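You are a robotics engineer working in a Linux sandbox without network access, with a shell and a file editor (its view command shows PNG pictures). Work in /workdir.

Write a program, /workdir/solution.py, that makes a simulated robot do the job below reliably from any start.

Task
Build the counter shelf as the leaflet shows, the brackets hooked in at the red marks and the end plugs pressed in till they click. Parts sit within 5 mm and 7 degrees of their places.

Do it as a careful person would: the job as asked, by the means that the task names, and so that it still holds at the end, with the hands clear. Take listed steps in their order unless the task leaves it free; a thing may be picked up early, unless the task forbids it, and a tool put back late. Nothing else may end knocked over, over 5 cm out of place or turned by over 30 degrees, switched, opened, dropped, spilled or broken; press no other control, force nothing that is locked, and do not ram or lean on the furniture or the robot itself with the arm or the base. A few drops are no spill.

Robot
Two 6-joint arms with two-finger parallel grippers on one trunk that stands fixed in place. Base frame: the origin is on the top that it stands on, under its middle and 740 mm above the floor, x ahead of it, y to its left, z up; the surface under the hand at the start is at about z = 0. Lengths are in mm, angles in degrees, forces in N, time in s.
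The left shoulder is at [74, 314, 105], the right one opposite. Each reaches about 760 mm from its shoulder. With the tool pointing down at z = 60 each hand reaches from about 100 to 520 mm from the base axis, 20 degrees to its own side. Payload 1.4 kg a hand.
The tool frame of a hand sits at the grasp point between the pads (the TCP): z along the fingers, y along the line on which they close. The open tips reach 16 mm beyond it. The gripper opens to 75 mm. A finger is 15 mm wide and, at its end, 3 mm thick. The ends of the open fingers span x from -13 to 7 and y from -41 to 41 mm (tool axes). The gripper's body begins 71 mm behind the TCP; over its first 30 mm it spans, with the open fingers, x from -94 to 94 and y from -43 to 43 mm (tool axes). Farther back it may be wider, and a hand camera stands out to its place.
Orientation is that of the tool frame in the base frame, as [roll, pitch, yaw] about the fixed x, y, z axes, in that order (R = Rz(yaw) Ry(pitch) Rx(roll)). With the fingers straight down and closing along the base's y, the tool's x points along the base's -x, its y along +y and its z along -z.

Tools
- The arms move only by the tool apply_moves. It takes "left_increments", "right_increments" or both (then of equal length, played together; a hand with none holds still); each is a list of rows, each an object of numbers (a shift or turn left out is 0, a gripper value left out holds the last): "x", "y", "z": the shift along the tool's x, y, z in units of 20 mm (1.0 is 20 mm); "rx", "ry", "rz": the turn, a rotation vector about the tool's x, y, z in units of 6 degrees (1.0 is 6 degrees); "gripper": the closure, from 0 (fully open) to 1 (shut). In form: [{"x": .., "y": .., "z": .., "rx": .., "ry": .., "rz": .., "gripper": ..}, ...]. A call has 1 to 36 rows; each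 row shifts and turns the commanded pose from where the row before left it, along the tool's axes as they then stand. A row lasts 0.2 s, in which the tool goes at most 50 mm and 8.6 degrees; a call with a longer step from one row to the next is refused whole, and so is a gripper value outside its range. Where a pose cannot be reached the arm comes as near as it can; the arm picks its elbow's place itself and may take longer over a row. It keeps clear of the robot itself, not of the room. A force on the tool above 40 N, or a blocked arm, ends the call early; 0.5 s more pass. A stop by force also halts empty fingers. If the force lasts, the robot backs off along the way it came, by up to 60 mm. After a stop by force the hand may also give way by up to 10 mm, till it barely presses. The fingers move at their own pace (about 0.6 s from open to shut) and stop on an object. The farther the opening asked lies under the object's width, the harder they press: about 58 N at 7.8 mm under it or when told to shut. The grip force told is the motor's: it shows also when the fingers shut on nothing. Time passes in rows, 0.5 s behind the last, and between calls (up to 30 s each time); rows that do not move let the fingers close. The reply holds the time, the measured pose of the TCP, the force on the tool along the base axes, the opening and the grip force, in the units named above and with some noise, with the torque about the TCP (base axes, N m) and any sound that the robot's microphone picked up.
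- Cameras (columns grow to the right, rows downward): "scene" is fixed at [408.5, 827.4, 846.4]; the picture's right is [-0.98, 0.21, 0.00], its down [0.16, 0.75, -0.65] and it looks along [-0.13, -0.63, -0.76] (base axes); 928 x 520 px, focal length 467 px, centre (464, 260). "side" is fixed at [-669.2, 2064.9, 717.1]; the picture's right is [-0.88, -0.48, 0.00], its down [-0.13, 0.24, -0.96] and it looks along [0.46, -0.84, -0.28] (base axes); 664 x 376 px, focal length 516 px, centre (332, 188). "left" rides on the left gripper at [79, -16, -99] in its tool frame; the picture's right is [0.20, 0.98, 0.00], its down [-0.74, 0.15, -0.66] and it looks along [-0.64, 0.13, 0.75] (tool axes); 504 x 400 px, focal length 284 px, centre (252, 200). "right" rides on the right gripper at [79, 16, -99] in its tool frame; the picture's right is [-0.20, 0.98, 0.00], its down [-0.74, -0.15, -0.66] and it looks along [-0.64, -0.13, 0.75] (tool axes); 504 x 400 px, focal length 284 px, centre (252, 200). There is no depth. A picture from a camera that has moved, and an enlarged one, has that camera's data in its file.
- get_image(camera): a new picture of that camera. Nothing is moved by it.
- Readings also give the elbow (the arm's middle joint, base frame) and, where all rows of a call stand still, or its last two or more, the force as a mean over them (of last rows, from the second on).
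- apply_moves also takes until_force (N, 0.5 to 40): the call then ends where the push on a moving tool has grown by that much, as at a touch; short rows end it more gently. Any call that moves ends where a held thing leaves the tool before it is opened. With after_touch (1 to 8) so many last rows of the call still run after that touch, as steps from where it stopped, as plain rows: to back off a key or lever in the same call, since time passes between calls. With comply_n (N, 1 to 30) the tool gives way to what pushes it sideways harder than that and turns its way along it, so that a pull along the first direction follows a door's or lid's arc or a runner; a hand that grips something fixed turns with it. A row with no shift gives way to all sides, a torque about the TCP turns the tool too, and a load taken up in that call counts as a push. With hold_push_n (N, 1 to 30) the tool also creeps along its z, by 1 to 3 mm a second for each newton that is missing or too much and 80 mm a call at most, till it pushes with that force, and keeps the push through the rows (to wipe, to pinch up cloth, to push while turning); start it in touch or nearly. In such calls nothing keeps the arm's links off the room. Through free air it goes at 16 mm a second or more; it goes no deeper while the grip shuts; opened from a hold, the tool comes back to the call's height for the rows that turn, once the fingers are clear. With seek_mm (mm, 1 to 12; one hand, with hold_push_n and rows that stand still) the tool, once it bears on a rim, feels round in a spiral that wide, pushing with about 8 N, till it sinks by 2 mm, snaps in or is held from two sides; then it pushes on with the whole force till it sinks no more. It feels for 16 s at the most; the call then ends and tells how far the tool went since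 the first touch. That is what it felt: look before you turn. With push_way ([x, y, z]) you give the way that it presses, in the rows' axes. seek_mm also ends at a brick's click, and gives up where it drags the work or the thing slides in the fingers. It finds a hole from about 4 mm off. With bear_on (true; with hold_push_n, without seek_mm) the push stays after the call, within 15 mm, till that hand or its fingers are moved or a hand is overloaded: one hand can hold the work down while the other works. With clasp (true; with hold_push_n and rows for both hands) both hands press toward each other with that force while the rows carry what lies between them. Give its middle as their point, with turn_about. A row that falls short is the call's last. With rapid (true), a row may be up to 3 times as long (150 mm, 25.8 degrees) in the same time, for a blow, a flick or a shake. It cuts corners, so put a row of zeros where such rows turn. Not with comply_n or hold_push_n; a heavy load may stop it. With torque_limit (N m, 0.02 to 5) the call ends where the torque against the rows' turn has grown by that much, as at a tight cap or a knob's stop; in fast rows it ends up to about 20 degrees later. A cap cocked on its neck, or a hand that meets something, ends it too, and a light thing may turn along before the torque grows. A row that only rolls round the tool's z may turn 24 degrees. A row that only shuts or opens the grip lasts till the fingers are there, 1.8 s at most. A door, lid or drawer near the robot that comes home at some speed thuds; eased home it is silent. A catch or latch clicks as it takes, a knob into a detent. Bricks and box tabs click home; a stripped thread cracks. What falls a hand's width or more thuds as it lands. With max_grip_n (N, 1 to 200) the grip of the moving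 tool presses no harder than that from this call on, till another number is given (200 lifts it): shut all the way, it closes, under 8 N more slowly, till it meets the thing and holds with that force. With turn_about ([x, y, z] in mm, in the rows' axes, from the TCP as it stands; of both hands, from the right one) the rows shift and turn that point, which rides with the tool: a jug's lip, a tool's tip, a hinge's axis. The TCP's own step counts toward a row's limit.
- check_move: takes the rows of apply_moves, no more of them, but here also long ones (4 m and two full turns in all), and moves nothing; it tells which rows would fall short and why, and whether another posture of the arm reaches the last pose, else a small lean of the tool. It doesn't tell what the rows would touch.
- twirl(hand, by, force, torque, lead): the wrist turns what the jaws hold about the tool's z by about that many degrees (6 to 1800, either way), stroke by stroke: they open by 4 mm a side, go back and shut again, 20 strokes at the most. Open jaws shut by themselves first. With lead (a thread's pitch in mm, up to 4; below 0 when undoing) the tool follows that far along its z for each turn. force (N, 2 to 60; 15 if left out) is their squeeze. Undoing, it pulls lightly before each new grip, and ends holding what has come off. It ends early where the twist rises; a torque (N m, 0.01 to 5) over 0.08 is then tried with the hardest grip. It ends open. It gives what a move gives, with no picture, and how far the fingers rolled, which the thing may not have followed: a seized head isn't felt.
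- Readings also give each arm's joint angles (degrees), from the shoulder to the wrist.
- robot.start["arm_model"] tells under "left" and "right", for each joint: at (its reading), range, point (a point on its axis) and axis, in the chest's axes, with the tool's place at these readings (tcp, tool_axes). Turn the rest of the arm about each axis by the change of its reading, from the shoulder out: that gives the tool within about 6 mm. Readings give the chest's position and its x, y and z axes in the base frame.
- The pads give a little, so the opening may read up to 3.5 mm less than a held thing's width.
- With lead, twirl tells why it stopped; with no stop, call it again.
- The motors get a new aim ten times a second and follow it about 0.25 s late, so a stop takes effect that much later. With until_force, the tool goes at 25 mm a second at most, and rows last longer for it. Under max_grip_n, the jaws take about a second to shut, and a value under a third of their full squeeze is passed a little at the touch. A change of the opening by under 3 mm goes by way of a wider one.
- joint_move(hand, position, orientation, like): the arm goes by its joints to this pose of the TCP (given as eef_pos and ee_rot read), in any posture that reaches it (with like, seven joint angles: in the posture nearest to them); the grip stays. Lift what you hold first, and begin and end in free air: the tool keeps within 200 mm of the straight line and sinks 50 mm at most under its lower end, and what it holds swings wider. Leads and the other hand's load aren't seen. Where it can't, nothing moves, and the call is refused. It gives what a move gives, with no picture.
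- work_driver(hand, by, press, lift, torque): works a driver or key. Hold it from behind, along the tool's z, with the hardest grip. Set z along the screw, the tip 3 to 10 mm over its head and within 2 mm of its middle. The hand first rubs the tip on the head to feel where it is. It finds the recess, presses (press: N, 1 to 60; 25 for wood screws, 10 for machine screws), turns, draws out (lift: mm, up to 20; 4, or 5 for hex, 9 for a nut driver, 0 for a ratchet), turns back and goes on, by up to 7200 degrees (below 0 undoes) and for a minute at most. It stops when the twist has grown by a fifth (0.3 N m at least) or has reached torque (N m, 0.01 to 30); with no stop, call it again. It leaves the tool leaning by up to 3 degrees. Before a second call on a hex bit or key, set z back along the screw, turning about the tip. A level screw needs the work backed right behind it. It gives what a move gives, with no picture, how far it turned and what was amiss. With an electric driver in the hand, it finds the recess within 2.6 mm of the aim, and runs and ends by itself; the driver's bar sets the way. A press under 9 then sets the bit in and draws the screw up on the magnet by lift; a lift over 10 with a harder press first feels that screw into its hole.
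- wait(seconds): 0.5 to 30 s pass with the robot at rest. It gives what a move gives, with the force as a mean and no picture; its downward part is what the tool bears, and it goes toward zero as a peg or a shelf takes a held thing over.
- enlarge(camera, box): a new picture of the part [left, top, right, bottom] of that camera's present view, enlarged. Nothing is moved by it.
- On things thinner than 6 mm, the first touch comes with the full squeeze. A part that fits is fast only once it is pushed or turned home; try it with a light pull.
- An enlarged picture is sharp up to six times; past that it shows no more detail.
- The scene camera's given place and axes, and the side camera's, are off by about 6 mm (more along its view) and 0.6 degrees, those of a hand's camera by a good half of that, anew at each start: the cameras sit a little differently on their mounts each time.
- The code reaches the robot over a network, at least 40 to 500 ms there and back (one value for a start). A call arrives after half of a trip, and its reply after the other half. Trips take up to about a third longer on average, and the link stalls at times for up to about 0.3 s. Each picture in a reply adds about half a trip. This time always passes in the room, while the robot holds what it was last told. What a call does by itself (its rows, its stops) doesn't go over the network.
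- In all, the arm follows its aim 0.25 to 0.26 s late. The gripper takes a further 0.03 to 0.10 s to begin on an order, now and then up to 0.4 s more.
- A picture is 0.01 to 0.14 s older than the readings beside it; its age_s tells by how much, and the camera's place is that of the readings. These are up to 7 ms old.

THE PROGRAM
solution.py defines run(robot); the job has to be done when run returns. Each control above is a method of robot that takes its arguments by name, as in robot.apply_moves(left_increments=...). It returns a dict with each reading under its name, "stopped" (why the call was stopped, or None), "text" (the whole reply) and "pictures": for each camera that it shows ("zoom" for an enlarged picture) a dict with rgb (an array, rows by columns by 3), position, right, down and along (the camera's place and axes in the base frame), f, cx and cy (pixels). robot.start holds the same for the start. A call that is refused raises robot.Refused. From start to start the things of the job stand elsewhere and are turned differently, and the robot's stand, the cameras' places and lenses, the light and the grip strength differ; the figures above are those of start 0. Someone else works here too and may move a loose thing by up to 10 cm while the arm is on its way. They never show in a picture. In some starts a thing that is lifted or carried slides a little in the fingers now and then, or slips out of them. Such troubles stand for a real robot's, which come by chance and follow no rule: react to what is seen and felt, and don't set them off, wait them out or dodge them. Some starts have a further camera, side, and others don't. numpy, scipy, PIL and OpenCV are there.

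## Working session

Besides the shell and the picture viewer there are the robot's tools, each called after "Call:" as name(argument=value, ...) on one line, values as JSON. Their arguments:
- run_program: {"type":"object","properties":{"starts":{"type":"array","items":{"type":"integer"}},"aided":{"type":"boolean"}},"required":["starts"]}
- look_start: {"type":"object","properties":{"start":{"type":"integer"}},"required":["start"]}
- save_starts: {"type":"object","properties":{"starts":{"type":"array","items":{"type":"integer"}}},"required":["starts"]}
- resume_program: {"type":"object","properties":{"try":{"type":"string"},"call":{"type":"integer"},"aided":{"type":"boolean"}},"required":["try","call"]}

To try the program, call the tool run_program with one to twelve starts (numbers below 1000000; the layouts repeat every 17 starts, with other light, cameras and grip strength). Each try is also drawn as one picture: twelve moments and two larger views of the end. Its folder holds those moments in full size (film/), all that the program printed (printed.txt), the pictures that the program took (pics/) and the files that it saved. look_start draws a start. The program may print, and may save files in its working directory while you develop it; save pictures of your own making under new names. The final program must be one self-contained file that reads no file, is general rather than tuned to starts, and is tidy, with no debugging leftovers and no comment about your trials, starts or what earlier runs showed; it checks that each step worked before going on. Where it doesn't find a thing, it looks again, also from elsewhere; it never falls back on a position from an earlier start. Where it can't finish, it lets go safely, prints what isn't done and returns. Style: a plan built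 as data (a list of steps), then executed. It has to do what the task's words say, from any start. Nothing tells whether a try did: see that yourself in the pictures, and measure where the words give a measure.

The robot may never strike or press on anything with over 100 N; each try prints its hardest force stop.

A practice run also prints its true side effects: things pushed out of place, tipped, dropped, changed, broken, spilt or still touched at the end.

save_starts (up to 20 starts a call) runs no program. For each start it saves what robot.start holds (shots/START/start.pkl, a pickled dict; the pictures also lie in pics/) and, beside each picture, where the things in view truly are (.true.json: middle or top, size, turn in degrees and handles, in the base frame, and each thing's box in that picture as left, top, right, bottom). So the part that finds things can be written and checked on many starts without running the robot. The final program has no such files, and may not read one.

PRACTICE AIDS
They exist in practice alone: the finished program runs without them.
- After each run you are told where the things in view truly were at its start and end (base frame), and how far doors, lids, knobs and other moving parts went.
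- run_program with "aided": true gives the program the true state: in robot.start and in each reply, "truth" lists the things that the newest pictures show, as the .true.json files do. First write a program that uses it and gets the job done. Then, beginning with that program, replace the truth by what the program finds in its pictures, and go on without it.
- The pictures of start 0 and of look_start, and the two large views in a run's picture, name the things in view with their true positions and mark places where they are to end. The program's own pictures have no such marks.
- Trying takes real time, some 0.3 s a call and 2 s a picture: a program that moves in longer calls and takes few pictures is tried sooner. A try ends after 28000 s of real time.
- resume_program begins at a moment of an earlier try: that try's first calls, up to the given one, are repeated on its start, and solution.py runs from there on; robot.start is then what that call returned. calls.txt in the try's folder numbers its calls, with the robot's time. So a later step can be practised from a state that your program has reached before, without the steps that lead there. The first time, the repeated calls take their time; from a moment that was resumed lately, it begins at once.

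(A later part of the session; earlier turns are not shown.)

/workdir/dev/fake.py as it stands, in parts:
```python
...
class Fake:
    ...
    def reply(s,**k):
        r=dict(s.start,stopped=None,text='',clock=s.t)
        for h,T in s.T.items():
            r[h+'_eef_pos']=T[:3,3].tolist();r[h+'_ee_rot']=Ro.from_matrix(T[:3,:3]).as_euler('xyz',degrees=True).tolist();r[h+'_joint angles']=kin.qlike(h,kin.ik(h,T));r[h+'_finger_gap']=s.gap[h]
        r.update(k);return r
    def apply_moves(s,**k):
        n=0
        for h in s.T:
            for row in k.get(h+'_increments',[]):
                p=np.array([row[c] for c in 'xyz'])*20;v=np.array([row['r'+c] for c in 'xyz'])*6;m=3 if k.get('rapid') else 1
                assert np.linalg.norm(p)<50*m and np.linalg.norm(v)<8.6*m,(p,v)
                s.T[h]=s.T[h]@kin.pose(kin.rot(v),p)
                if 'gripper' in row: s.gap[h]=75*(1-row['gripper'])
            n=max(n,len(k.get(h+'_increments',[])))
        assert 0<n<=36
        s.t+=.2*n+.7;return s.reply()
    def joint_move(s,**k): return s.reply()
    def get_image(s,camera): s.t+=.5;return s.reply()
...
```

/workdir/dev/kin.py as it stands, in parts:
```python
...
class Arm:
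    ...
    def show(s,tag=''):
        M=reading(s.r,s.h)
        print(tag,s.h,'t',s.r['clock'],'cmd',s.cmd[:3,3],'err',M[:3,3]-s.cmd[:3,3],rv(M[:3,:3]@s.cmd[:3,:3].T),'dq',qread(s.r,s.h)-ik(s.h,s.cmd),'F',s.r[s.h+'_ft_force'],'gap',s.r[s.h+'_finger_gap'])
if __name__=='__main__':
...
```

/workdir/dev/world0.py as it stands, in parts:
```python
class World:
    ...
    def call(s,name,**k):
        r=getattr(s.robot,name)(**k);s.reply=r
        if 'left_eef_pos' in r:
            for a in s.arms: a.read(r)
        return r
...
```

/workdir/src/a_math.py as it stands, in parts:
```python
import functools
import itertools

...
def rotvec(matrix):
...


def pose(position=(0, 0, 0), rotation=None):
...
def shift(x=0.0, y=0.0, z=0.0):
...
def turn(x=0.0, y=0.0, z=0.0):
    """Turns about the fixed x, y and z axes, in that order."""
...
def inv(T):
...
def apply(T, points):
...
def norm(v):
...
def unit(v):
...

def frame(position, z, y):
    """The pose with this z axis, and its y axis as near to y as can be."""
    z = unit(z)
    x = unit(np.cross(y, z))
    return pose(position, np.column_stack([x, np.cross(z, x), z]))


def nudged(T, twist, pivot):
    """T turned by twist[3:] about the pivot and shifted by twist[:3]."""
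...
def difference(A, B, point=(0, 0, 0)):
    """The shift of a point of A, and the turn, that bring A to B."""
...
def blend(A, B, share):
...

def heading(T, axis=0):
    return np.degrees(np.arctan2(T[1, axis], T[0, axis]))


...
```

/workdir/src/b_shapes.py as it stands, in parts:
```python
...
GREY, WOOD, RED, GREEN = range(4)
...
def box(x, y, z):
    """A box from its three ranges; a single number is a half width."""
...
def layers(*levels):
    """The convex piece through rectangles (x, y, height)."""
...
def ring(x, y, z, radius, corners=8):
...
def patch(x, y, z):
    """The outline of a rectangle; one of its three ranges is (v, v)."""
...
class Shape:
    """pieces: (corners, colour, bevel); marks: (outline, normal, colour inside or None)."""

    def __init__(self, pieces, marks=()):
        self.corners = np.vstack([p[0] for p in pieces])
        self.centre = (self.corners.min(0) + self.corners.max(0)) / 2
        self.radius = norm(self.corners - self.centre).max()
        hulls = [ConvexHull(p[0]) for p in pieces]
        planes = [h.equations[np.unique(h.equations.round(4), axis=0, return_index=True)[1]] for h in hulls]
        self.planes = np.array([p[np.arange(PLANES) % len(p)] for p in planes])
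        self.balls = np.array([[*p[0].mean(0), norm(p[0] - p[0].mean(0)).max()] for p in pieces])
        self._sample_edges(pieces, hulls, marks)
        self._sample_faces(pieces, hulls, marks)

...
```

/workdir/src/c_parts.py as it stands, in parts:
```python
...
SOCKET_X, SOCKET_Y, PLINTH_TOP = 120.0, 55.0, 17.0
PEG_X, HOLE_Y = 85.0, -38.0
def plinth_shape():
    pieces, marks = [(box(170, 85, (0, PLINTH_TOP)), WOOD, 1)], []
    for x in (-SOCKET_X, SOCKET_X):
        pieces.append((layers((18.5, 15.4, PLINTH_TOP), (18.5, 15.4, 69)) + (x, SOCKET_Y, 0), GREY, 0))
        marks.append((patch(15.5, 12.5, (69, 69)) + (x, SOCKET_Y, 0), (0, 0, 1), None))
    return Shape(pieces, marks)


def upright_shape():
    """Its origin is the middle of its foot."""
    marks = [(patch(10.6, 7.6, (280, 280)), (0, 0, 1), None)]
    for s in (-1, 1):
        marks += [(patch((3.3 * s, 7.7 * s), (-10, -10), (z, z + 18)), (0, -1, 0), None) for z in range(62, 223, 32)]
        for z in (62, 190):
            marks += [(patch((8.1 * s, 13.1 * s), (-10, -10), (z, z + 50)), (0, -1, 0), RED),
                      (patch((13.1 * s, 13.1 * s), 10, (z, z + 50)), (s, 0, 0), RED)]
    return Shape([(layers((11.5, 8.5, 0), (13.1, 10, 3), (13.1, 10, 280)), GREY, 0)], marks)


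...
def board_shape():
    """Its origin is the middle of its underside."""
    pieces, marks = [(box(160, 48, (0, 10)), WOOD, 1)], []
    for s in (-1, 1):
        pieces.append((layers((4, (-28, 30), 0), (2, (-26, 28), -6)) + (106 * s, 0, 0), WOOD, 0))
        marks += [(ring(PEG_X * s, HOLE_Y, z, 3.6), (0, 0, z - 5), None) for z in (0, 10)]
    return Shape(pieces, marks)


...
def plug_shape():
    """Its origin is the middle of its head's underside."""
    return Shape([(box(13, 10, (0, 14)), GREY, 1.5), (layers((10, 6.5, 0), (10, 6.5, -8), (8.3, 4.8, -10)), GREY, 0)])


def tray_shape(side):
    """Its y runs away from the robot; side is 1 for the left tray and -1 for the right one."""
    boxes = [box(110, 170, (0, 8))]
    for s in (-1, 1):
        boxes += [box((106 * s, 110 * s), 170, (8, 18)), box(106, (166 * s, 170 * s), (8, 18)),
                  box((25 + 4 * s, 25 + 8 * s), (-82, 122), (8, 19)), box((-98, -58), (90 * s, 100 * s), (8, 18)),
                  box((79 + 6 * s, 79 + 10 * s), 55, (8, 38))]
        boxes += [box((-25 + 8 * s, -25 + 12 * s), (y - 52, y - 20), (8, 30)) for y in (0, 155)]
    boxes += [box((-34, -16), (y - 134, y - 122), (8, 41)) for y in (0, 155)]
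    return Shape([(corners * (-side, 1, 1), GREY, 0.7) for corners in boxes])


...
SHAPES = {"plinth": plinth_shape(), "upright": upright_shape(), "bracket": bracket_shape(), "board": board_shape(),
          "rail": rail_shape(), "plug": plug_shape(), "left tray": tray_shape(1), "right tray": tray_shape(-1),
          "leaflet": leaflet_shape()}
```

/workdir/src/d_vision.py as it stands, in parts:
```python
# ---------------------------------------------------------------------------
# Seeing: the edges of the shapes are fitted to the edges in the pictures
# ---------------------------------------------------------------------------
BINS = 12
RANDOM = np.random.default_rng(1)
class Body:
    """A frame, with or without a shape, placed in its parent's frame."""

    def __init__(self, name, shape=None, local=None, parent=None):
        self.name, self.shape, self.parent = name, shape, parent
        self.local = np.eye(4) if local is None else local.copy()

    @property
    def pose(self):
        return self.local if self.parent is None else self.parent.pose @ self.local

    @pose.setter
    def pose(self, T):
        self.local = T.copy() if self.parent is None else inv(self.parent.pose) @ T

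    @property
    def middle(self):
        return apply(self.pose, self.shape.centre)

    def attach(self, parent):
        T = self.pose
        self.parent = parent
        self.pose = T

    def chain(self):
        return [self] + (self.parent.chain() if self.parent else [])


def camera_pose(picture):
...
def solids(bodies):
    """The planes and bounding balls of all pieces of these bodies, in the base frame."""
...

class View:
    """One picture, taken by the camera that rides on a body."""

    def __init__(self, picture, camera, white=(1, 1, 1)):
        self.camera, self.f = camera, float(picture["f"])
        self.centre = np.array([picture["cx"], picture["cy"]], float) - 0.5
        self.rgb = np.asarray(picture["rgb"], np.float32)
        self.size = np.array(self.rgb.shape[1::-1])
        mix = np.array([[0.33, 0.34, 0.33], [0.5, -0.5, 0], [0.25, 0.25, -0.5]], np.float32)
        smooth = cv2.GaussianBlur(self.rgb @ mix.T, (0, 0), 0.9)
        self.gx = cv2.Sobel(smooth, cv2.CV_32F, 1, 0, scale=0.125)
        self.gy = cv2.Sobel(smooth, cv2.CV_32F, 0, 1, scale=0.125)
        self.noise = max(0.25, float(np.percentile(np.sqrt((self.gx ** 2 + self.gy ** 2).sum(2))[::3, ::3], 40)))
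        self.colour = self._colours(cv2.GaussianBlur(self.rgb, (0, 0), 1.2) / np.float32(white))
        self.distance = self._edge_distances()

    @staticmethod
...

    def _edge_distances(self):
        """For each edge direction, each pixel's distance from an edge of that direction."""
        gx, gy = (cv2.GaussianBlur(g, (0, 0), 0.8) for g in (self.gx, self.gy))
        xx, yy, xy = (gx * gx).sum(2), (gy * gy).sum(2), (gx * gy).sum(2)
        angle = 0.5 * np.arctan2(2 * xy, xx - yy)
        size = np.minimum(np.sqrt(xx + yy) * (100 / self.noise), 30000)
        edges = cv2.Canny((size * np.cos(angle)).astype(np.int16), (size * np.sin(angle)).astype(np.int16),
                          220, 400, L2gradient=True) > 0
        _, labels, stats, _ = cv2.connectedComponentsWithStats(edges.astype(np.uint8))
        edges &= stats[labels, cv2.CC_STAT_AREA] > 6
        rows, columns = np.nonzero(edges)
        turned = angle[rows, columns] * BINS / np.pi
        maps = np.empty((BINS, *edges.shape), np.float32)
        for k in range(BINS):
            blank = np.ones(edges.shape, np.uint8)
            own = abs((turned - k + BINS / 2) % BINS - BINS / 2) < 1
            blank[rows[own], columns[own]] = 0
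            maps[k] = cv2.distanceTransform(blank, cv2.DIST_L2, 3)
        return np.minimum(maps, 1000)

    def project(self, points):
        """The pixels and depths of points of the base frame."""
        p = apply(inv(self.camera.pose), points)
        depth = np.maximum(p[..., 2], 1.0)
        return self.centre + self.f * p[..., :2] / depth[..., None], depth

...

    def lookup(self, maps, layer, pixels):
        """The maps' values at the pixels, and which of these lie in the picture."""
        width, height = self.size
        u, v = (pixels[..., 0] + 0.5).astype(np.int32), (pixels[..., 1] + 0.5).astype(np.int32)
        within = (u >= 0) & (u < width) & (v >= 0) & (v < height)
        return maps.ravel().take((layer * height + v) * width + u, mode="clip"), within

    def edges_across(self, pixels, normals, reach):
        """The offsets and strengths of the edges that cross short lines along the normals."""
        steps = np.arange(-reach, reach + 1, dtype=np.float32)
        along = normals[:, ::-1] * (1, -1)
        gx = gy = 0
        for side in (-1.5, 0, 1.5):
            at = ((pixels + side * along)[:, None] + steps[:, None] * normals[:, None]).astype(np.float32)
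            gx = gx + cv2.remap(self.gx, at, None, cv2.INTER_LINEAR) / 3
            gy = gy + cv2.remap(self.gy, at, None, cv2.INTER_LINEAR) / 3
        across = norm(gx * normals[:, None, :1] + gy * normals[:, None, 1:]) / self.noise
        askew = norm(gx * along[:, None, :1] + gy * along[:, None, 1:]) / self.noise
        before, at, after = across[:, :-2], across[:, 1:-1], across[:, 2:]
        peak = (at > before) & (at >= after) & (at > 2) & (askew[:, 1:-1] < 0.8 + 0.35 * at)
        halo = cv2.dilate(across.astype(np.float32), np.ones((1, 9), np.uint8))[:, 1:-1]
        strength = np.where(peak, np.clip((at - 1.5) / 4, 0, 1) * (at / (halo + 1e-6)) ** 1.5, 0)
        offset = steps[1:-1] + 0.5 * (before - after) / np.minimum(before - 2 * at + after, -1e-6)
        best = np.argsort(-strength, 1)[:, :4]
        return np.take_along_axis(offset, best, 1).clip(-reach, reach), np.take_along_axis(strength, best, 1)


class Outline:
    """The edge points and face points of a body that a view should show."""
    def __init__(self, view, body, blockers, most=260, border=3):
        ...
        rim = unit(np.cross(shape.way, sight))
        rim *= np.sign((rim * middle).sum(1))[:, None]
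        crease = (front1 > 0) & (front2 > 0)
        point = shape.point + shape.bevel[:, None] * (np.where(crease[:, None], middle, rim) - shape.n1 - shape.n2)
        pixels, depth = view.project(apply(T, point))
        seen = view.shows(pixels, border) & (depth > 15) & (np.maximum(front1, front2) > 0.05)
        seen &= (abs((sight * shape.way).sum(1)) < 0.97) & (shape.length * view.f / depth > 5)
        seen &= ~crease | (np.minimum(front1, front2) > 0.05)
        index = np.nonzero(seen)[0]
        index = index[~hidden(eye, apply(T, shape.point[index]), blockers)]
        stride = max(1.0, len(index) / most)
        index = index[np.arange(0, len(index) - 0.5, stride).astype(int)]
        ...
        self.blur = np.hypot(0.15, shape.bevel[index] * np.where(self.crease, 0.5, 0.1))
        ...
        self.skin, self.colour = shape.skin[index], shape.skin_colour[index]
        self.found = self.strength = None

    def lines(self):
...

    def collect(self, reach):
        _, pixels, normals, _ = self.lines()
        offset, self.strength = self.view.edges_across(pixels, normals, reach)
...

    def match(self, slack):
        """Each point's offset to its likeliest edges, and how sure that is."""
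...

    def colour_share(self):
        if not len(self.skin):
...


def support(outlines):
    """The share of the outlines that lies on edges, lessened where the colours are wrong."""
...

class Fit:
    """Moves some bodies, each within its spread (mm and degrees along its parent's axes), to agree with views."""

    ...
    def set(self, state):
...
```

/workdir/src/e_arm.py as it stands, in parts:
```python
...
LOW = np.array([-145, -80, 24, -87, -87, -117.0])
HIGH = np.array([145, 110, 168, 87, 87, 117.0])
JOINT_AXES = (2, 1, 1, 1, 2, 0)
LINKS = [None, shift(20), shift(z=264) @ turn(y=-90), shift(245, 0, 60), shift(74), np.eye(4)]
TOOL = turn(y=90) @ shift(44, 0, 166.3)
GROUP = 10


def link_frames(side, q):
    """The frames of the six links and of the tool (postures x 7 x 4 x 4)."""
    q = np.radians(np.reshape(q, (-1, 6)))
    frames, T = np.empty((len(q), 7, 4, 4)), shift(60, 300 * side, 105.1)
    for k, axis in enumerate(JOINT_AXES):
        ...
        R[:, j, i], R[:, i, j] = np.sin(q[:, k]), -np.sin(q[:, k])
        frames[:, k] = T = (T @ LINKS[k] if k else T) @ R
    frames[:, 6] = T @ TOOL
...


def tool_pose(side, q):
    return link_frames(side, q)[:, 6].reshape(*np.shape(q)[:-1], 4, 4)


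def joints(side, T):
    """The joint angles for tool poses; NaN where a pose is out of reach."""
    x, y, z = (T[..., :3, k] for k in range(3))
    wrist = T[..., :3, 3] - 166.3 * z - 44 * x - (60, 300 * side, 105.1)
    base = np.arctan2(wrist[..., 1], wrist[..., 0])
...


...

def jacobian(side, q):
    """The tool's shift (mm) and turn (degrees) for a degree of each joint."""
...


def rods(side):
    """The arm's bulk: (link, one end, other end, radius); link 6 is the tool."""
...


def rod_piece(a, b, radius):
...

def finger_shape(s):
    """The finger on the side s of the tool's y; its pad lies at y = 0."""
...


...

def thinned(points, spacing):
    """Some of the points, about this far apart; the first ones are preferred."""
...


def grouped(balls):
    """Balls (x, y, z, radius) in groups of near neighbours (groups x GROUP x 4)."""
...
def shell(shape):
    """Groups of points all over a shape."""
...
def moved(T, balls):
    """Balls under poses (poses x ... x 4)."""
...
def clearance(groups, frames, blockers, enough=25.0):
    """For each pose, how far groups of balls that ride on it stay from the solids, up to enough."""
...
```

```bash
cd /workdir && cp -r src /tmp/src_old && python3 - <<'E'
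s=open('src/a_math.py').read()
s=s.replace('''def frame(position, z, y):
    """The pose with this z axis, and its y axis as near to y as can be."""
    z = unit(z)
    x = unit(np.cross(y, z))
    return pose(position, np.column_stack([x, np.cross(z, x), z]))
''','''def frame(position, z, y):
    """The pose (or poses) with this z axis, and the y axis as near to y as can be."""
    z = unit(z)
    x = unit(np.cross(y, z))
    T = np.tile(np.eye(4), (*x.shape[:-1], 1, 1))
    T[..., :3, 0], T[..., :3, 1], T[..., :3, 2], T[..., :3, 3] = x, np.cross(z, x), z, position
    return T
''')
s=s.replace('''def heading(''','''def screws(T):
    """For shifts along and turns about a frame's axes: the shift at the base's origin, and the turn (6 x 6)."""
    S = np.zeros((6, 6))
    S[:3, :3] = S[3:, 3:] = T[:3, :3]
    S[:3, 3:] = np.radians(np.cross(T[:3, 3], T[:3, :3].T)).T
    return S


def sway(points):
    """How points move with a screw (points x 3 x 6)."""
    turned = np.radians(np.cross(np.eye(3), points[:, None])).transpose(0, 2, 1)
    return np.concatenate([np.broadcast_to(np.eye(3), turned.shape), turned], 2)


def heading(''')
s=s.replace("import functools\n","import collections\nimport functools\n")
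open('src/a_math.py','w').write(s)
s=open('src/c_parts.py').read()
s=s.replace('''        pieces.append((layers((18.5, 15.4, PLINTH_TOP), (18.5, 15.4, 69)) + (x, SOCKET_Y, 0), GREY, 0))
        marks.append((patch(15.5, 12.5, (69, 69)) + (x, SOCKET_Y, 0), (0, 0, 1), None))''','''        socket = layers((18.5, 15.35, PLINTH_TOP), (18.5, 15.35, 66.1), (17.4, 14.25, 68.6))
        pieces.append((socket + (x, SOCKET_Y, 0), GREY, 0))
        marks.append((patch(14.4, 11.4, (68.6, 68.6)) + (x, SOCKET_Y, 0), (0, 0, 1), None))''')
s=s.replace("ring(PEG_X * s, HOLE_Y, z, 3.6)","ring(PEG_X * s, HOLE_Y, z, 4.2)")
s=s.replace("(box(13, 10, (0, 14)), GREY, 1.5), (layers((10, 6.5, 0), (10, 6.5, -8), (8.3, 4.8, -10)), GREY, 0)","(box(12.9, 9.9, (0, 14)), GREY, 1.5), (layers((9.5, 6.5, 0), (9.5, 6.5, -8), (8.3, 5.3, -10)), GREY, 0)")
a=s.index("    for s in (-1, 1):\n        boxes +=");b=s.index("    return Shape([(corners * (-side")
s=s[:a]+'''    for s in (-1, 1):
        boxes += [box((107 * s, 110 * s), 170, (8, 15)), box(107, (167 * s, 170 * s), (8, 15)),
                  box((25 + 3.6 * s, 25 + 7.4 * s), (-80, 120), (8, 18)), box((-95, -61), (95 * s, 105 * s), (8, 18)),
                  box((78 + 5.5 * s, 78 + 9.3 * s), 60, (8, 30))]
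        boxes += [box((-25 + 7.2 * s, -25 + 11 * s), (y - 53, y - 23), (8, 28)) for y in (0, 155)]
    boxes += [box((-34, -16), (y - 136, y - 124), (8, 41)) for y in (0, 155)]
'''+s[b:]
open('src/c_parts.py','w').write(s)

s=open('src/d_vision.py').read()
s=s.replace('''        self.local = np.eye(4) if local is None else local.copy()

''','''        self.local = np.eye(4) if local is None else local.copy()
        self.centre = shape.centre if shape else np.zeros(3)

''')
s=s.replace("return apply(self.pose, self.shape.centre)","return apply(self.pose, self.centre)")
s=s.replace('''    def attach(self, parent):
        T = self.pose
        self.parent = parent
        self.pose = T

''','''    @property
    def setting(self):
        return self.local

    def displace(self, setting, twist):
        self.local = setting @ nudged(np.eye(4), twist, self.centre)

    def screws(self):
        return screws(self.pose @ shift(*self.centre))

''')
s=s.replace('''class View:
    """One picture, taken by the camera that rides on a body."""

    def __init__(self, picture, camera, white=(1, 1, 1)):
        self.camera, self.f = camera, float(picture["f"])
        self.centre = np.array([picture["cx"], picture["cy"]], float) - 0.5
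        self.rgb = np.asarray(picture["rgb"], np.float32)
        self.size = np.array(self.rgb.shape[1::-1])
''','''class Lens:
    """How a camera, which is a body, maps the room to a picture."""

    def __init__(self, picture, camera):
        self.camera, self.f = camera, float(picture["f"])
        self.centre = np.array([picture["cx"], picture["cy"]], float) - 0.5
        self.size = np.array(np.shape(picture["rgb"])[1::-1])

    def project(self, points):
        """The pixels and depths of points of the base frame."""
        p = apply(inv(self.camera.pose), points)
        depth = np.maximum(p[..., 2], 1.0)
        return self.centre + self.f * p[..., :2] / depth[..., None], depth

    def shows(self, pixels, border=3):
        return ((pixels > border) & (pixels < self.size - 1 - border)).all(-1)

    def flow(self, points):
        """How the pixels of points move with a screw (points x 2 x 6)."""
        C = self.camera.pose
        p = apply(inv(C), points)
        depth = np.maximum(p[:, 2], 1)[:, None, None]
        J = C[:3, :3].T @ sway(points)
        return self.f / depth * (J[:, :2] - p[:, :2, None] / depth * J[:, 2:])


class View(Lens):
    """One picture with its edges and colours."""

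    def __init__(self, picture, camera, white=(1, 1, 1)):
        super().__init__(picture, camera)
        self.rgb = np.asarray(picture["rgb"], np.float32)
''')
s=s.replace("        self.distance = self._edge_distances()\n","")
s=s.replace("    def _edge_distances(self):","    @functools.cached_property\n    def distance(self):")
a=s.index("    def project(self, points):",s.index("class View"));b=s.index("    def lookup(")
s=s[:a]+s[b:]
s=s.replace('''    def colour_share(self):''','''    def evidence(self, slack=None):
        """The information on the body's screw against the camera, and the pull of the edges (None: as expected)."""
        if slack is None:
            (points, _, normals, spread), offset, sure = self.lines(), 0 * self.weight, np.where(self.crease, 0.4, 0.8)
        else:
            points, normals, offset, sure, spread = self.match(slack)
        A = np.einsum("ij,ijk->ik", normals, self.view.flow(points))
        weighted = A.T * (sure * self.weight / spread ** 2)
        return weighted @ A, weighted @ offset

    def colour_share(self):''')
a=s.index("class Fit:")
s=s[:a]+'''class Belief:
    """The joint uncertainty of all bodies. Each has six freedoms, in mm and degrees."""

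    def __init__(self):
        self.bodies, self.cov = [], np.zeros((0, 0))

    def own(self, body):
        k = 6 * self.bodies.index(body)
        return slice(k, k + 6)

    def loosen(self, body, spread, axes=None, keep=1.0):
        """Adds doubt along a frame's axes (else the body's), after keeping a share of the old doubt."""
        if body not in self.bodies:
            self.bodies.append(body)
            self.cov = np.pad(self.cov, (0, 6))
        own = self.own(body)
        root = np.eye(6) if axes is None else np.linalg.solve(body.screws(), screws(axes))
        root = root * np.repeat(spread, 6 // len(spread))
        self.cov[own] *= keep
        self.cov[:, own] *= keep
        self.cov[own, own] += root @ root.T

    def screws(self, body, base):
        """How a body moves against a base body, or the room, with all the freedoms."""
        S = np.zeros((6, len(self.cov)))
        own, other = set(body.chain()), set(base.chain() if base else [])
        for link in (own ^ other).intersection(self.bodies):
            S[:, self.own(link)] = link.screws() * (1 if link in own else -1)
        return S

    def attach(self, body, parent):
        A = np.eye(len(self.cov))
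        A[self.own(body)] = np.linalg.solve(body.screws(), self.screws(body, parent))
        self.cov = A @ self.cov @ A.T
        body.pose, body.parent = body.pose if parent is None else inv(parent.pose) @ body.pose, None
        body.local, body.parent = body.local, parent

    def doubt(self, body, base=None, points=None):
        """The largest spread (mm) of a body's corners, or of some points, against a base body."""
        J = sway(apply(body.pose, body.shape.corners[::3] if points is None else points)) @ self.screws(body, base)
        return float(np.sqrt(((J @ self.cov) * J).sum((1, 2)).max()))

    def snapshot(self):
        return [b.setting for b in self.bodies], self.cov.copy()

    def restore(self, snapshot, state=None):
        settings, self.cov = snapshot[0], snapshot[1].copy()
        state = np.zeros(len(self.cov)) if state is None else state
        for body, setting, twist in zip(self.bodies, settings, state.reshape(-1, 6)):
            body.displace(setting, twist)

    def solve(self, start, state, outlines, slacks):
        """Moves the bodies till the outlines lie on their edges. Gives the state and how unlikely it was."""
        prior = start[1]
        for slack in slacks:
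            info, pull = np.zeros_like(prior), np.zeros(len(prior))
            for outline in outlines:
                S = self.screws(outline.body, outline.view.camera)
                H, g = outline.evidence(slack)
                info, pull = info + S.T @ H @ S, pull + S.T @ g
            gain = np.linalg.inv(np.eye(len(prior)) + info @ prior)
            stress = gain @ (pull + info @ state)
            state, cov = prior @ stress, prior @ gain
            self.restore((start[0], (cov + cov.T) / 2), state)
        return state, float(stress @ state)

    def guesses(self, outlines, count, tries):
        """The best few distinct states from a search, coarse to fine, through what is still in doubt."""
        view = outlines[0].view
        root = np.linalg.cholesky(self.cov + 1e-6 * np.eye(len(self.cov)))
        lines = [o.lines() for o in outlines]
        skins = [apply(o.body.pose, o.skin) for o in outlines]
        pixels = np.vstack([line[1] for line in lines] + [view.project(s)[0] for s in skins])
        S = [self.screws(o.body, view.camera) @ root for o in outlines]
        J = np.vstack([view.flow(p) @ s for p, s in zip([line[0] for line in lines] + skins, S * 2)])
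        normals = np.vstack([line[2] for line in lines])
        layer = np.round(np.arctan2(normals[:, 1], normals[:, 0]) * BINS / np.pi).astype(int) % BINS
        weight = np.concatenate([o.weight * np.where(o.crease, 0.6, 1) for o in outlines])
        colour = np.concatenate([o.colour for o in outlines])
        n = len(layer)
        _, size, axes = np.linalg.svd(J.reshape(-1, len(root)) / np.sqrt(len(J)), full_matrices=False)
        size, axes = size[:7][size[:7] > 0.7], axes[:7][size[:7] > 0.7]
        if not len(size) or size[0] < 1.5:
            return [np.zeros(len(root))]
        moves = (J @ axes.T).reshape(-1, len(size)).T.astype(np.float32)
        weight = (weight / weight.sum()).astype(np.float32)
        tint = np.where(colour >= RED, 3, 1).astype(np.float32)
        reach = 2.0
        while np.prod(np.maximum(1, 3.5 * size / reach)) > tries:
            reach *= 1.15
        tries = int(min(tries, 300 + 30 * np.prod(np.maximum(1, size))))
        trial = np.vstack([np.zeros(len(size)), 1.25 * RANDOM.standard_normal((tries, len(size)))])
        while True:
            score = -0.004 * (trial ** 2).sum(1)
            for k in range(0, len(trial), 1000):
                at = (trial[k:k + 1000].astype(np.float32) @ moves).reshape(-1, len(pixels), 2) + pixels.astype(np.float32)
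                score[k:k + 1000] += view.agreement(at[:, :n], layer, weight, at[:, n:], colour, tint, reach)
            order = np.argsort(-score)[:600]
            last = reach <= 2
            kept = trial[order[:1]]
            for candidate in trial[order]:
                if len(kept) < (count if last else 24) and norm((kept - candidate) * size).min() > (6 if last else 0.8 * reach):
                    kept = np.vstack([kept, candidate])
            if last:
                return [root @ axes.T @ k for k in kept]
            noise = RANDOM.standard_normal((len(kept), tries // 64, len(size))) * np.minimum(0.5 * reach / size, 0.6)
            trial = np.vstack([kept, (kept[:, None] + noise).reshape(-1, len(size))])
            reach *= 0.68

    def fit(self, view, bodies, scene, least=0.4, tries=4000, count=3):
        """Fits the bodies to a view. Gives the outlines of those that it bears out; the others play no part."""
        def outlines(some, most, border=3):
            blockers = solids(scene)
            return [o for o in (Outline(view, b, blockers, most, border) for b in some) if len(o.point) > 3]

        start, best = self.snapshot(), (-np.inf,)
        rough = outlines(bodies, max(40, 180 // max(1, len(bodies))), -25)
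        for state in self.guesses(rough, count, tries) if rough else []:
            self.restore(start, state)
            for reach, slacks in ((9, (3, 3, 2)), (5, (1.5, 1, 0.5, 0))):
                fine = outlines([o.body for o in rough], 260)
                for outline in fine:
                    outline.collect(reach)
                state, strain = self.solve(start, state, fine, slacks)
            if sum(o.weight.sum() for o in fine) > 1.5:
                best = max(best, (support(fine) - 0.003 * strain, state, fine), key=lambda b: b[0])
        if best[0] < 0.6 * least:
            self.restore(start)
            return []
        self.restore(start, best[1])
        good = [o for o in best[2] if support([o]) > least]
        self.solve(start, best[1], good, (0,))
        return good
'''
s=s.replace('''        body.pose, body.parent = body.pose if parent is None else inv(parent.pose) @ body.pose, None
        body.local, body.parent = body.local, parent
''','''        T, body.parent = body.pose, parent
        body.pose = T
''')
s=s.replace('''    def edges_across(''','''    def agreement(self, edges, layer, weight, faces, colour, tint, reach):
        """For many placings: how near edge points lie to edges of their direction, and face points to their colour."""
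        distance, within = self.lookup(self.distance, layer, edges)
        score = np.where(within, 1 / (1 + (distance / np.float32(0.6 * reach + 1)) ** 2), np.float32(0.4)) @ weight
        if len(colour):
            value, within = self.lookup(self.colour, colour, faces)
            score += 0.5 * np.where(within, value, np.float32(0.6)) @ tint / tint.sum()
        return score

    def edges_across(''')
s=s.replace('''    def collect(self, reach):
        _, pixels''','''    def collect(self, reach):
        _, pixels''')
s=s.replace("        self.found = self.strength = None\n","""        self.found = self.strength = None
""")
s=s.replace("        index = np.nonzero(seen)[0]\n","        index = np.nonzero(seen & (~crease | shape.creased))[0]\n")
open('src/d_vision.py','w').write(s)
s=open('src/b_shapes.py').read()
s=s.replace('''    def __init__(self, pieces, marks=()):
''','''    def __init__(self, pieces, marks=(), creased=True):
        self.creased = creased
''')
open('src/b_shapes.py','w').write(s)

s=open('src/e_arm.py').read()
s=s.replace('def link_frames(side, q):\n    """The frames of the six links and of the tool (postures x 7 x 4 x 4)."""','def link_frames(q):\n    """The frames of the six links and of the tool, from the shoulder (postures x 7 x 4 x 4)."""')
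s=s.replace("np.empty((len(q), 7, 4, 4)), shift(60, 300 * side, 105.1)","np.empty((len(q), 7, 4, 4)), np.eye(4)").replace("LINKS = [None,","LINKS = [np.eye(4),").replace("(T @ LINKS[k] if k else T) @ R","T @ LINKS[k] @ R")
s=s.replace("def tool_pose(side, q):\n    return link_frames(side, q)","def tool_pose(q):\n    return link_frames(q)")
s=s.replace("def joints(side, T):","def joints(T):").replace(" - 44 * x - (60, 300 * side, 105.1)"," - 44 * x")
a=s.index("def jacobian(");b=s.index("def rods(")
s=s[:a]+'''def joint_screws(frames):
    """The screw of a degree of each joint (6 x 6)."""
    axes = frames[range(6), :3, JOINT_AXES]
    return np.vstack([np.radians(np.cross(frames[:6, :3, 3], axes)).T, axes.T])


def torques(frames, point, force):
    """The joint torques (N m) of a force (N) at a point."""
    return np.asarray(force) @ sway(np.array([point]))[0] @ joint_screws(frames) * (0.18 / np.pi)


def sag(frames):
    """How far the links hang beyond what the motors read."""
    return FLEX * sum(torques(frames, apply(frames[link], point), (0, 0, -weight)) * (np.arange(6) <= link)
                      for link, point, weight in WEIGHTS)


class Linkage(Body):
    """The joints of an arm. Its six freedoms are the errors of their angles."""

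    def __init__(self, base, links):
        super().__init__("joints", parent=base)
        self.links, self.angles, self.errors = links, np.zeros(6), np.array([-0.1, 0.2, 0, 0, 1.0, 0.1])

    @property
    def setting(self):
        return self.errors

    def displace(self, setting, twist):
        self.errors = setting + twist
        self.frames = link_frames(self.angles + self.errors)[0]
        self.local = self.frames[6]
        for link, T in zip(self.links, self.frames):
            link.local = T

    def screws(self):
        return joint_screws(self.parent.pose @ self.frames)


'''+s[b:]
s=s.replace("GROUP = 10\n",'''WEIGHTS = [(1, (0, 0, 132), 13.7), (2, (120, 0, 55), 9.8), (3, (45, 0, 20), 4.4), (4, (10, 0, 0), 3.9), (6, (-35, 0, -110), 7.4)]
FLEX = np.array([0, 0.05, 0.06, 0.44, 0.66, 0])                 # degrees per N m, not read by the motors
BACKLASH = np.array([0.2, 0.08, 0.02, 0.07, 0.11, 0.08])        # degrees
FRICTION = np.array([0.45, 1.15, 1.05, 1.15, 1.1, 0.95])        # degrees by which a joint trails its aim
GIVE = np.degrees(1 / np.array([80, 80, 80, 10, 10, 10.0]))     # degrees per N m by which a motor yields
GROUP = 10
''')
a=s.index("def finger_shape(");b=s.index("def thinned(")
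s=s[:a]+'''def finger_shape(s, levels, creased=True):
    """The finger on the side s of the tool's y, from (range of x, thickness, z); its pad lies at y = 0."""
    levels = [(x, (0, thickness * s), z) for x, thickness, z in levels]
    return Shape([(layers(a, b), GREY, 0) for a, b in zip(levels, levels[1:])], creased=creased)


FINGERS = {s: finger_shape(s, [((-7, 7), 3.2, 16), ((-29, 8), 7, -13), ((-45, 8), 15, -32), ((-66, 8), 20, -43),
                               ((-94, 8), 23, -49), ((-94, 8), 26, -68)]) for s in (-1, 1)}
TIPS = {s: finger_shape(s, [((-6.2, 5.7), 2.5, 14.3), ((-28, 7.5), 6.3, -14.3), ((-39.1, 7.1), 14, -32)], False)
        for s in (-1, 1)}
PALM = Shape([(box((-95, 10), 43, (-90, -63)), GREY, 0)])


'''+s[b:]
open('src/e_arm.py','w').write(s)
E
cat > src/f_motion.py <<'E'
class Failed(Exception):
    """A step didn't work."""


class Arm:
    """One arm: where it is, where it may go, and the calls that move it."""

    def __init__(self, world, name, side):
        self.world, self.name, self.side = world, name, side
        self.shoulder = shift(60, 300 * side, 105.1)
        self.base = Body("base", None, self.shoulder @ shift(1.3, -1.3, -1.2) @ turn(y=-0.96))
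        self.links = [Body("link", Shape([rod_piece(*r[1:]) for r in rods(side) if r[0] == k]), parent=self.base) for k in range(5)]
        self.linkage = Linkage(self.base, self.links)
        self.hand = Body(name + " hand", PALM, parent=self.linkage)
        self.fingers = [Body("finger", FINGERS[s], parent=self.hand) for s in (-1, 1)]
        self.wrist = Body("link", Shape([rod_piece(*r[1:]) for r in rods(side) if r[0] == 6]), parent=self.hand)
        self.balls = {}
        for link, a, b, radius in rods(side)[1:]:
            centres = np.linspace(a, b, 2 + int(norm(np.subtract(a, b)) / (0.8 * radius)))
            self.balls.setdefault(link, []).extend([*c, radius] for c in centres)
        self.balls = {link: grouped(np.array(balls, float)) for link, balls in self.balls.items()}
        self.held, self.motors, self.command, self.bias = None, None, None, np.zeros(6)
        self.rest = np.array([30 * side, -35, 90, 60, 0, 0.0])
        self.tremor = FRICTION * (side, 1, -1, 1, side, side)
        start, belief = world.robot.start, world.belief
        self.read(start)
        picture = start["pictures"][name]
        self.camera = Body(name, None, inv(self.shoulder @ self.reading) @ camera_pose(picture), self.hand)
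        self.lens = Lens(picture, self.camera)
        belief.loosen(self.base, (3.5, 2, 2, 0.25, 0.3, 0.25))
        belief.loosen(self.linkage, (0.3, 0.3, 0.3, 0.5, 1.3, 1.6))
        belief.loosen(self.hand, (0.7, 0.25))
        belief.loosen(self.camera, (3.8, 0.35))
        shared = np.zeros(len(belief.cov))
        shared[belief.own(self.base)][[0, 2]], shared[belief.own(self.linkage)][3] = (13, -2.5), 3.5
        belief.cov += np.outer(shared, shared)

    def read(self, reply):
        self.reading = inv(self.shoulder) @ shift(*reply[self.name + "_eef_pos"]) @ turn(*reply[self.name + "_ee_rot"])
        told, exact = reply[self.name + "_joint angles"], joints(self.reading)
        told = np.array([-self.side * told[0], told[1], told[3], told[4], self.side * (told[5] - 90), -self.side * told[6]])
        self.motors = exact if abs(exact - told).max() < 0.3 else told
        self.gap, self.force = reply[self.name + "_finger_gap"], np.array(reply[self.name + "_ft_force"])
        if self.command is None:
            self.command = self.reading
        lag = np.nan_to_num((self.motors - joints(self.command)) / FRICTION).clip(-1, 1)
        self.linkage.angles = self.motors + sag(link_frames(self.motors)[0]) + BACKLASH * lag
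        self.linkage.displace(self.linkage.errors, 0)
        for finger, s in zip(self.fingers, (-1, 1)):
            finger.local = shift(y=s * self.gap / 2)

    def stirred(self, before):
        """After a move from a posture: what was known of the hand's own small error fades."""
        keep = np.exp(-self.sweep(self.motors, before) / 250) * 0.93
        self.hand.local = blend(np.eye(4), self.hand.local, keep)
        self.world.belief.loosen(self.hand, np.sqrt(1 - keep ** 2) * np.array([0.7, 0.25]), keep=keep)
        if self.held:
            self.world.belief.loosen(self.held, (0.4, 0.05, 0.4, 0.1, 0.5, 0.1), self.hand.pose)

    @property
    def q(self):
        return self.linkage.angles + self.linkage.errors

    @property
    def bodies(self):
        return [self.hand, self.wrist, *self.fingers, *self.links]

    @property
    def other(self):
        return self.world.arms[self.world.arms[0] is self]

    def posture(self, T):
        return joints(inv(self.base.pose) @ T)

    def leeway(self, q):
        return leeway(q - self.linkage.errors)

    def hand_balls(self, gap):
        fingers = [moved(shift(y=s * gap / 2), shell(FINGERS[s]))[0] for s in (-1, 1)]
        return np.vstack([self.balls[6], shell(PALM), *fingers])

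    def room(self, q, blockers, gap=None, load=None):
        """How far the arm, with a load (groups of balls in the tool frame), stays from the solids and from itself."""
        frames = self.base.pose @ link_frames(q)
        hand = self.hand_balls(self.gap if gap is None else gap)
        hand = hand if load is None else np.vstack([hand, load])
        rooms = [clearance(hand, frames[:, 6], blockers)]
        rooms += [clearance(self.balls[k], frames[:, k], blockers) for k in range(1, 5)]
        rooms += [clearance(balls, np.linalg.solve(frames[:, k], frames[:, 6]), (self.links[k].shape.planes, None)) + 8
                  for k, balls in enumerate((hand, hand, load)) if balls is not None]
        return np.min(rooms, 0)

    def load(self):
        return moved(self.held.local, shell(self.held.shape))[0] if self.held else None

    def sweep(self, a, b):
        """About how far (mm) the fastest point of the arm goes between postures."""
        return norm((b - a) * (8, 8, 6, 4.5, 3.5, 3.5 if self.held else 2))

    def route(self, goal, margin=20):
        """Postures from the present one to the goal, joined by free straight stretches."""
        blockers, load, start = self.world.blockers(self), self.load(), self.q
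        ends = self.room([start, goal], blockers, load=load)

        def free(a, b):
            q = np.linspace(a, b, 2 + int(self.sweep(a, b) / 12))[1:]
            need = np.minimum(margin, np.minimum(ends[0] + 0.1 * self.sweep(q, start), ends[1] + 0.1 * self.sweep(q, goal)) - 1.5)
            near_base = np.isnan(joints(tool_pose(q - self.linkage.errors))[:, 1])
            return q[:np.append((self.room(q, blockers, load=load) < need) | near_base, True).argmax()], len(q)

        def joined(a, b):
            q, count = free(a, b)
            return len(q) == count

        if joined(start, goal):
            return [start, goal]
        trees = [[[start]], [[goal]]]
        for attempt in range(700):
            target = start + RANDOM.random() * (goal - start) + (0, -15, -10, 0, 0, 0)
            target = target + RANDOM.standard_normal(6) * (15 + attempt / 14)
            target = np.clip(target, LOW + 4 + self.linkage.errors, HIGH - 4 + self.linkage.errors)
            found = []
            for tree in (trees if attempt % 2 else trees[::-1]):
                branch = tree[self.sweep(np.array([b[-1] for b in tree]), target).argmin()]
                q, count = free(branch[-1], target)
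                if not len(q):
                    break
                tree += [branch + [p] for p in q[::-1][::10]][::-1]
                found.append(len(q) == count)
                target = q[-1]
            if found[1:] == [True]:
                break
        else:
            raise Failed(f"no free way for the {self.name} arm")
        path = trees[0][-1] + trees[1][-1][-2::-1]
        for _ in range(14):
            i, j = sorted(RANDOM.integers(len(path) - 1, size=2))
            a, b = (path[k] + RANDOM.random() * (path[k + 1] - path[k]) for k in (i, j))
            if i < j and joined(a, b):
                path = path[:i + 1] + [a, b] + path[j + 1:]
        return path

    def paced(self, path, mm=35.0, degrees=7.5):
        """One posture for each row along a path, easing in and out."""
        q = np.vstack([np.linspace(a, b, 2 + int(self.sweep(a, b) / 6)) for a, b in zip(path, path[1:])])
        T = tool_pose(q)
        turned = norm(rotvec(T[1:, :3, :3] @ T[:-1, :3, :3].transpose(0, 2, 1)))
        steps = np.max([norm(np.diff(T[:, :3, 3], axis=0)) / mm, turned / degrees, abs(np.diff(q, axis=0)).max(1) / 11], 0)
        done = np.r_[0, np.cumsum(steps + 1e-9)]
        pace = np.ones(int(np.ceil(done[-1] + 2.2)))
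        pace[[1, -2]], pace[[0, -1]] = 0.65, 0.25
        return np.column_stack([np.interp(np.cumsum(pace) / pace.sum() * done[-1], done, column) for column in q.T])

    def aim(self, q, push=None, weight=1.0):
        """The motor angles to command for a posture that bears a share of the load's weight and pushes at the TCP."""
        frames = link_frames(q)[0]
        torque = np.zeros(6) if push is None else torques(frames, frames[6, :3, 3], push)
        if self.held:
            lift = (0, 0, weight * PARTS[self.held.name].weight)
            torque = torque + torques(frames, apply(frames[6] @ self.held.local, self.held.centre), lift)
        return q - self.linkage.errors - sag(frames) + GIVE * torque

    def rows(self, aims):
        """The rows that command these motor angles, one after the other."""
        rows = []
        for T in tool_pose(np.clip(aims, LOW - 0.8, HIGH + 0.8)):
            step, self.command = inv(self.command) @ T, T
            rows.append(dict(zip(("x", "y", "z", "rx", "ry", "rz"), np.r_[step[:3, 3] / 20, rotvec(step) / 6].tolist())))
        return rows

    def go(self, goal):
        """Moves to a posture by a free way. It may end a centimetre off."""
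        path = [self.aim(q) for q in self.route(goal)]
        self.world.play({self: self.paced([joints(self.command)] + path[1:])})

    def line(self, T, push=None, weight=1.0, pace=3.0, strength=2.6):
        """The aims for a straight move; a tremor that fades at the end keeps the joints from sticking."""
        start = self.hand.pose
        way = difference(start, T)
        count = int(max(norm(way[:3]), 3 * norm(way[3:])) / pace) + 1
        q = self.posture(np.array([blend(start, T, (k + 1) / count) for k in range(count)]) @ inv(self.hand.local))
        if self.leeway(q).min() < -1:
            raise Failed(f"out of the {self.name} arm's reach")
        aims = np.array([self.aim(p, push, weight) for p in q])[np.minimum(np.arange(count + 11), count - 1)]
        size = np.r_[np.full(count, min(2.0, strength)), np.linspace(strength, 0.9, 10), 0]
        return aims + self.bias + (size * (-1) ** np.arange(count + 11)[::-1])[:, None] * self.tremor

    def glide(self, T, **options):
        self.world.play({self: self.line(T, **options)}, rapid=True)
        return difference(self.hand.pose, T)

    def settle(self, T, mm=0.8, tries=3, **options):
        """Goes straight to a pose in free air, and corrects the aim till it is there."""
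        for attempt in range(tries):
            miss = self.glide(T, **options)
            error = self.posture(T @ inv(self.hand.local)) - self.q
            self.bias = np.clip(self.bias + (0.7 if attempt else 0.5) * error, -3, 3)
            if norm(miss[:3]) < mm and norm(miss[3:]) < 0.6 * mm:
                break
        return miss

    def set_gap(self, gap):
        if gap == 0 or abs(self.gap - gap) > 2:
            self.world.call("apply_moves", **{self.name + "_increments": [{"gripper": 1 - min(gap, 75) / 75}]})

    def realign(self):
        """Makes the robot's commanded pose the one that is kept here."""
        T = self.shoulder @ self.command
        angles = Rotation.from_matrix(T[:3, :3]).as_euler("xyz", degrees=True)
        self.world.call("joint_move", hand=self.name, position=T[:3, 3].tolist(), orientation=angles.tolist())


E
cat > src/g_world.py <<'E'
# ---------------------------------------------------------------------------
# The world: the robot, the things around it, and looking at them
# ---------------------------------------------------------------------------

def upright_axes(body):
    """The base frame's axes at a body's middle."""
    return shift(*body.middle)


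class World:
    def __init__(self, robot):
        self.robot, self.belief, self.things, self.clicks = robot, Belief(), [], 0
        self.arms = [Arm(self, "left", 1), Arm(self, "right", -1)]
        self.camera = Body("scene", None, camera_pose(robot.start["pictures"]["scene"]))
        self.lens = Lens(robot.start["pictures"]["scene"], self.camera)
        self.belief.loosen(self.camera, (6, 6, 10, 0.6, 0.6, 0.6))
        self.furnish(630)

    def furnish(self, wall):
        pieces = [(box((-150, 900), 1200, (-40, 0)), WOOD, 0), (box((wall, wall + 80), 1200, (0, 900)), GREY, 0),
                  (np.vstack([ring(0, 0, z, 54) for z in (0, 75)]), GREY, 0), rod_piece((0, 0, 80), (-130, 0, 500), 32)]
        pieces += [(box((22, 98), (y - 102, y + 102), (0, 21)), GREY, 0) for y in (-300, 300)]
        self.room = Body("room", Shape(pieces))

    def add(self, kind, T, spread):
        body = Body(kind, SHAPES[kind], T)
        self.things.append(body)
        self.belief.loosen(body, spread, upright_axes(body))
        return body

    def blockers(self, arm, without=()):
        """All that an arm must keep clear of."""
        things = [b for b in self.things if b is not arm.held]
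        return solids([b for b in [self.room, *things, *arm.other.bodies] if b not in without])

    def call(self, name, **arguments):
        reply = getattr(self.robot, name)(**arguments)
        self.clicks += "click" in reply["text"]
        if "left_eef_pos" in reply:
            for arm in self.arms:
                before = arm.motors
                arm.read(reply)
                if arm.name + "_increments" in arguments or arm.sweep(arm.motors, before) > 3:
                    arm.stirred(before)
        return reply

    def play(self, aims, **options):
        """Commands the motors of one arm or both, row by row."""
        count = max(len(a) for a in aims.values())
        for rows in np.array_split(np.arange(count), (count + 35) // 36):
            moves = {arm.name + "_increments": arm.rows(a[np.minimum(rows, len(a) - 1)]) for arm, a in aims.items()}
            stopped = self.call("apply_moves", **moves, **options)["stopped"]
            if stopped:
                for arm in aims:
                    arm.command = arm.reading
                raise Failed(stopped)

    def scenery(self, eye):
        """What can hide things from a camera; eye is an arm or the world itself."""
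        robot = [b for arm in self.arms for b in arm.bodies if arm is not eye or b is not arm.wrist]
        return self.things + robot

    def view(self, eye, spot=None, width=None):
        """A new picture, or one enlarged to show a width (mm) around a spot."""
        name = eye.camera.name
        if spot is None:
            return View(self.call("get_image", camera=name)["pictures"][name], eye.camera)
        (pixel,), (depth,) = eye.lens.project([spot])
        size = eye.lens.size * np.clip(width * eye.lens.f / depth / eye.lens.size[1], 0.2, 0.8)
        corner = np.clip(pixel - size / 2, 0, eye.lens.size - size)
        zoom = self.call("enlarge", camera=name, box=[int(v) for v in (*corner, *(corner + size))])
        return View(zoom["pictures"]["zoom"], eye.camera)

    def digest(self, eye, view, wanted=()):
        """Fits what is known to a view, with a wider search for wanted things. Gives the things that it bears out."""
        belief, scene = self.belief, self.scenery(eye)
        shown = [b for b in self.things if b.name != "leaflet" and view.shows(view.project(apply(b.pose, b.shape.point[::5]))[0], -30).any()]
        for body in shown:
            belief.loosen(body, (0.06, 0.03))
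        doubts = {b: belief.doubt(b, None if b.parent is None else b.parent) for b in shown}
        known = [b for b in shown if doubts[b] < 2.5 + min(doubts.values())]
        seen = [o.body for o in belief.fit(view, known, scene)]
        for body in shown:
            if body not in known:
                seen += [o.body for o in belief.fit(view, [body], scene, 0.5)]
        for body in wanted:
            for size in (3, 8) if body in shown and body not in seen else ():
                start = belief.snapshot()
                self.unsettle(body, size)
                if belief.fit(view, [body], scene, 0.55):
                    seen.append(body)
                    break
                belief.restore(start)
        return seen

    def unsettle(self, body, size):
        """Allows for a thing having moved by about this many mm."""
        holder = [arm for arm in self.arms if arm.held is body]
        if holder:
            self.belief.loosen(body, size * np.array([1, 0.05, 1, 0.1, 1.2, 0.1]), holder[0].hand.pose)
        elif body.parent is None:
            tilt = 0.01 if body.name in FIXTURES else 0.2
            self.belief.loosen(body, size * np.array([1, 1, tilt, tilt, tilt, 40 / (20 + body.shape.radius)]), upright_axes(body))
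        else:
            self.belief.loosen(body, (0.6 * size, 30 * size / (20 + body.shape.radius)))

    def look(self, eye, wanted=(), spot=None, width=90):
        """Looks with a camera, and closer at a spot. Gives the things that it saw."""
        seen = self.digest(eye, self.view(eye), wanted)
        if spot is not None and eye.lens.shows(eye.lens.project([spot])[0])[0]:
            seen += self.digest(eye, self.view(eye, spot, width), [b for b in wanted if b not in seen])
        return seen

    def find_fingers(self, arm):
        """Finds how the hand's camera sits, from where it sees the fingertips."""
        tips = [Body("tip", TIPS[s], shift(y=s * arm.gap / 2), arm.hand) for s in (-1, 1)]
        view = self.view(arm, apply(arm.hand.pose, (-5, 0, 0)), 100)
        return len(self.belief.fit(view, tips, tips, 0.5)) == 2

    def vantage(self, arm, spot, bodies, blockers, count=30, span=(130, 280)):
        """The posture from which the arm's camera best tells where the bodies are at a spot."""
        way = unit(RANDOM.standard_normal((6000, 3)) + (0, 0, 0.5))
        eyes = spot + way * RANDOM.uniform(*span, (6000, 1))
        tools = frame(eyes, -way, RANDOM.standard_normal((6000, 3))) @ turn(x=-17) @ inv(arm.camera.local)
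        q = arm.posture(tools)
        q = q[(arm.leeway(q) > 3) & (eyes[:, 2] > 40)][:250]
        q = q[arm.room(q, blockers) > 22][:count] if len(q) else q
        others = solids([b for b in self.scenery(arm) if b not in arm.bodies])
        hand = [Body("hand", b.shape, inv(arm.hand.pose) @ b.pose, Body("tool")) for b in (arm.hand, *arm.fingers)]
        lens, costs = copy.copy(arm.lens), []
        at_spot = screws(shift(*spot))
        for T in arm.base.pose @ tool_pose(q):
            for body in hand:
                body.parent.local = T
            lens.camera = Body("camera", None, T @ arm.camera.local)
            hiding = [np.vstack(pair) for pair in zip(others, solids(hand))]
            cost = 0.0
            for body in bodies:
                info = at_spot.T @ Outline(lens, body, hiding, 120).evidence()[0] @ at_spot
                spread = np.diag(np.linalg.inv(info + np.eye(6) / 4))
                cost += spread[:3].sum() + 0.5 * spread[3:].sum()
            costs.append(cost)
        if not costs:
            raise Failed(f"the {arm.name} hand finds no place to look from")
        return q[np.argsort(np.array(costs) * (1 + arm.sweep(q, arm.q) / 3000))]


E
sed -i 's/^import collections$/import collections\nimport copy/' src/a_math.py
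```

```text
(no output)
```

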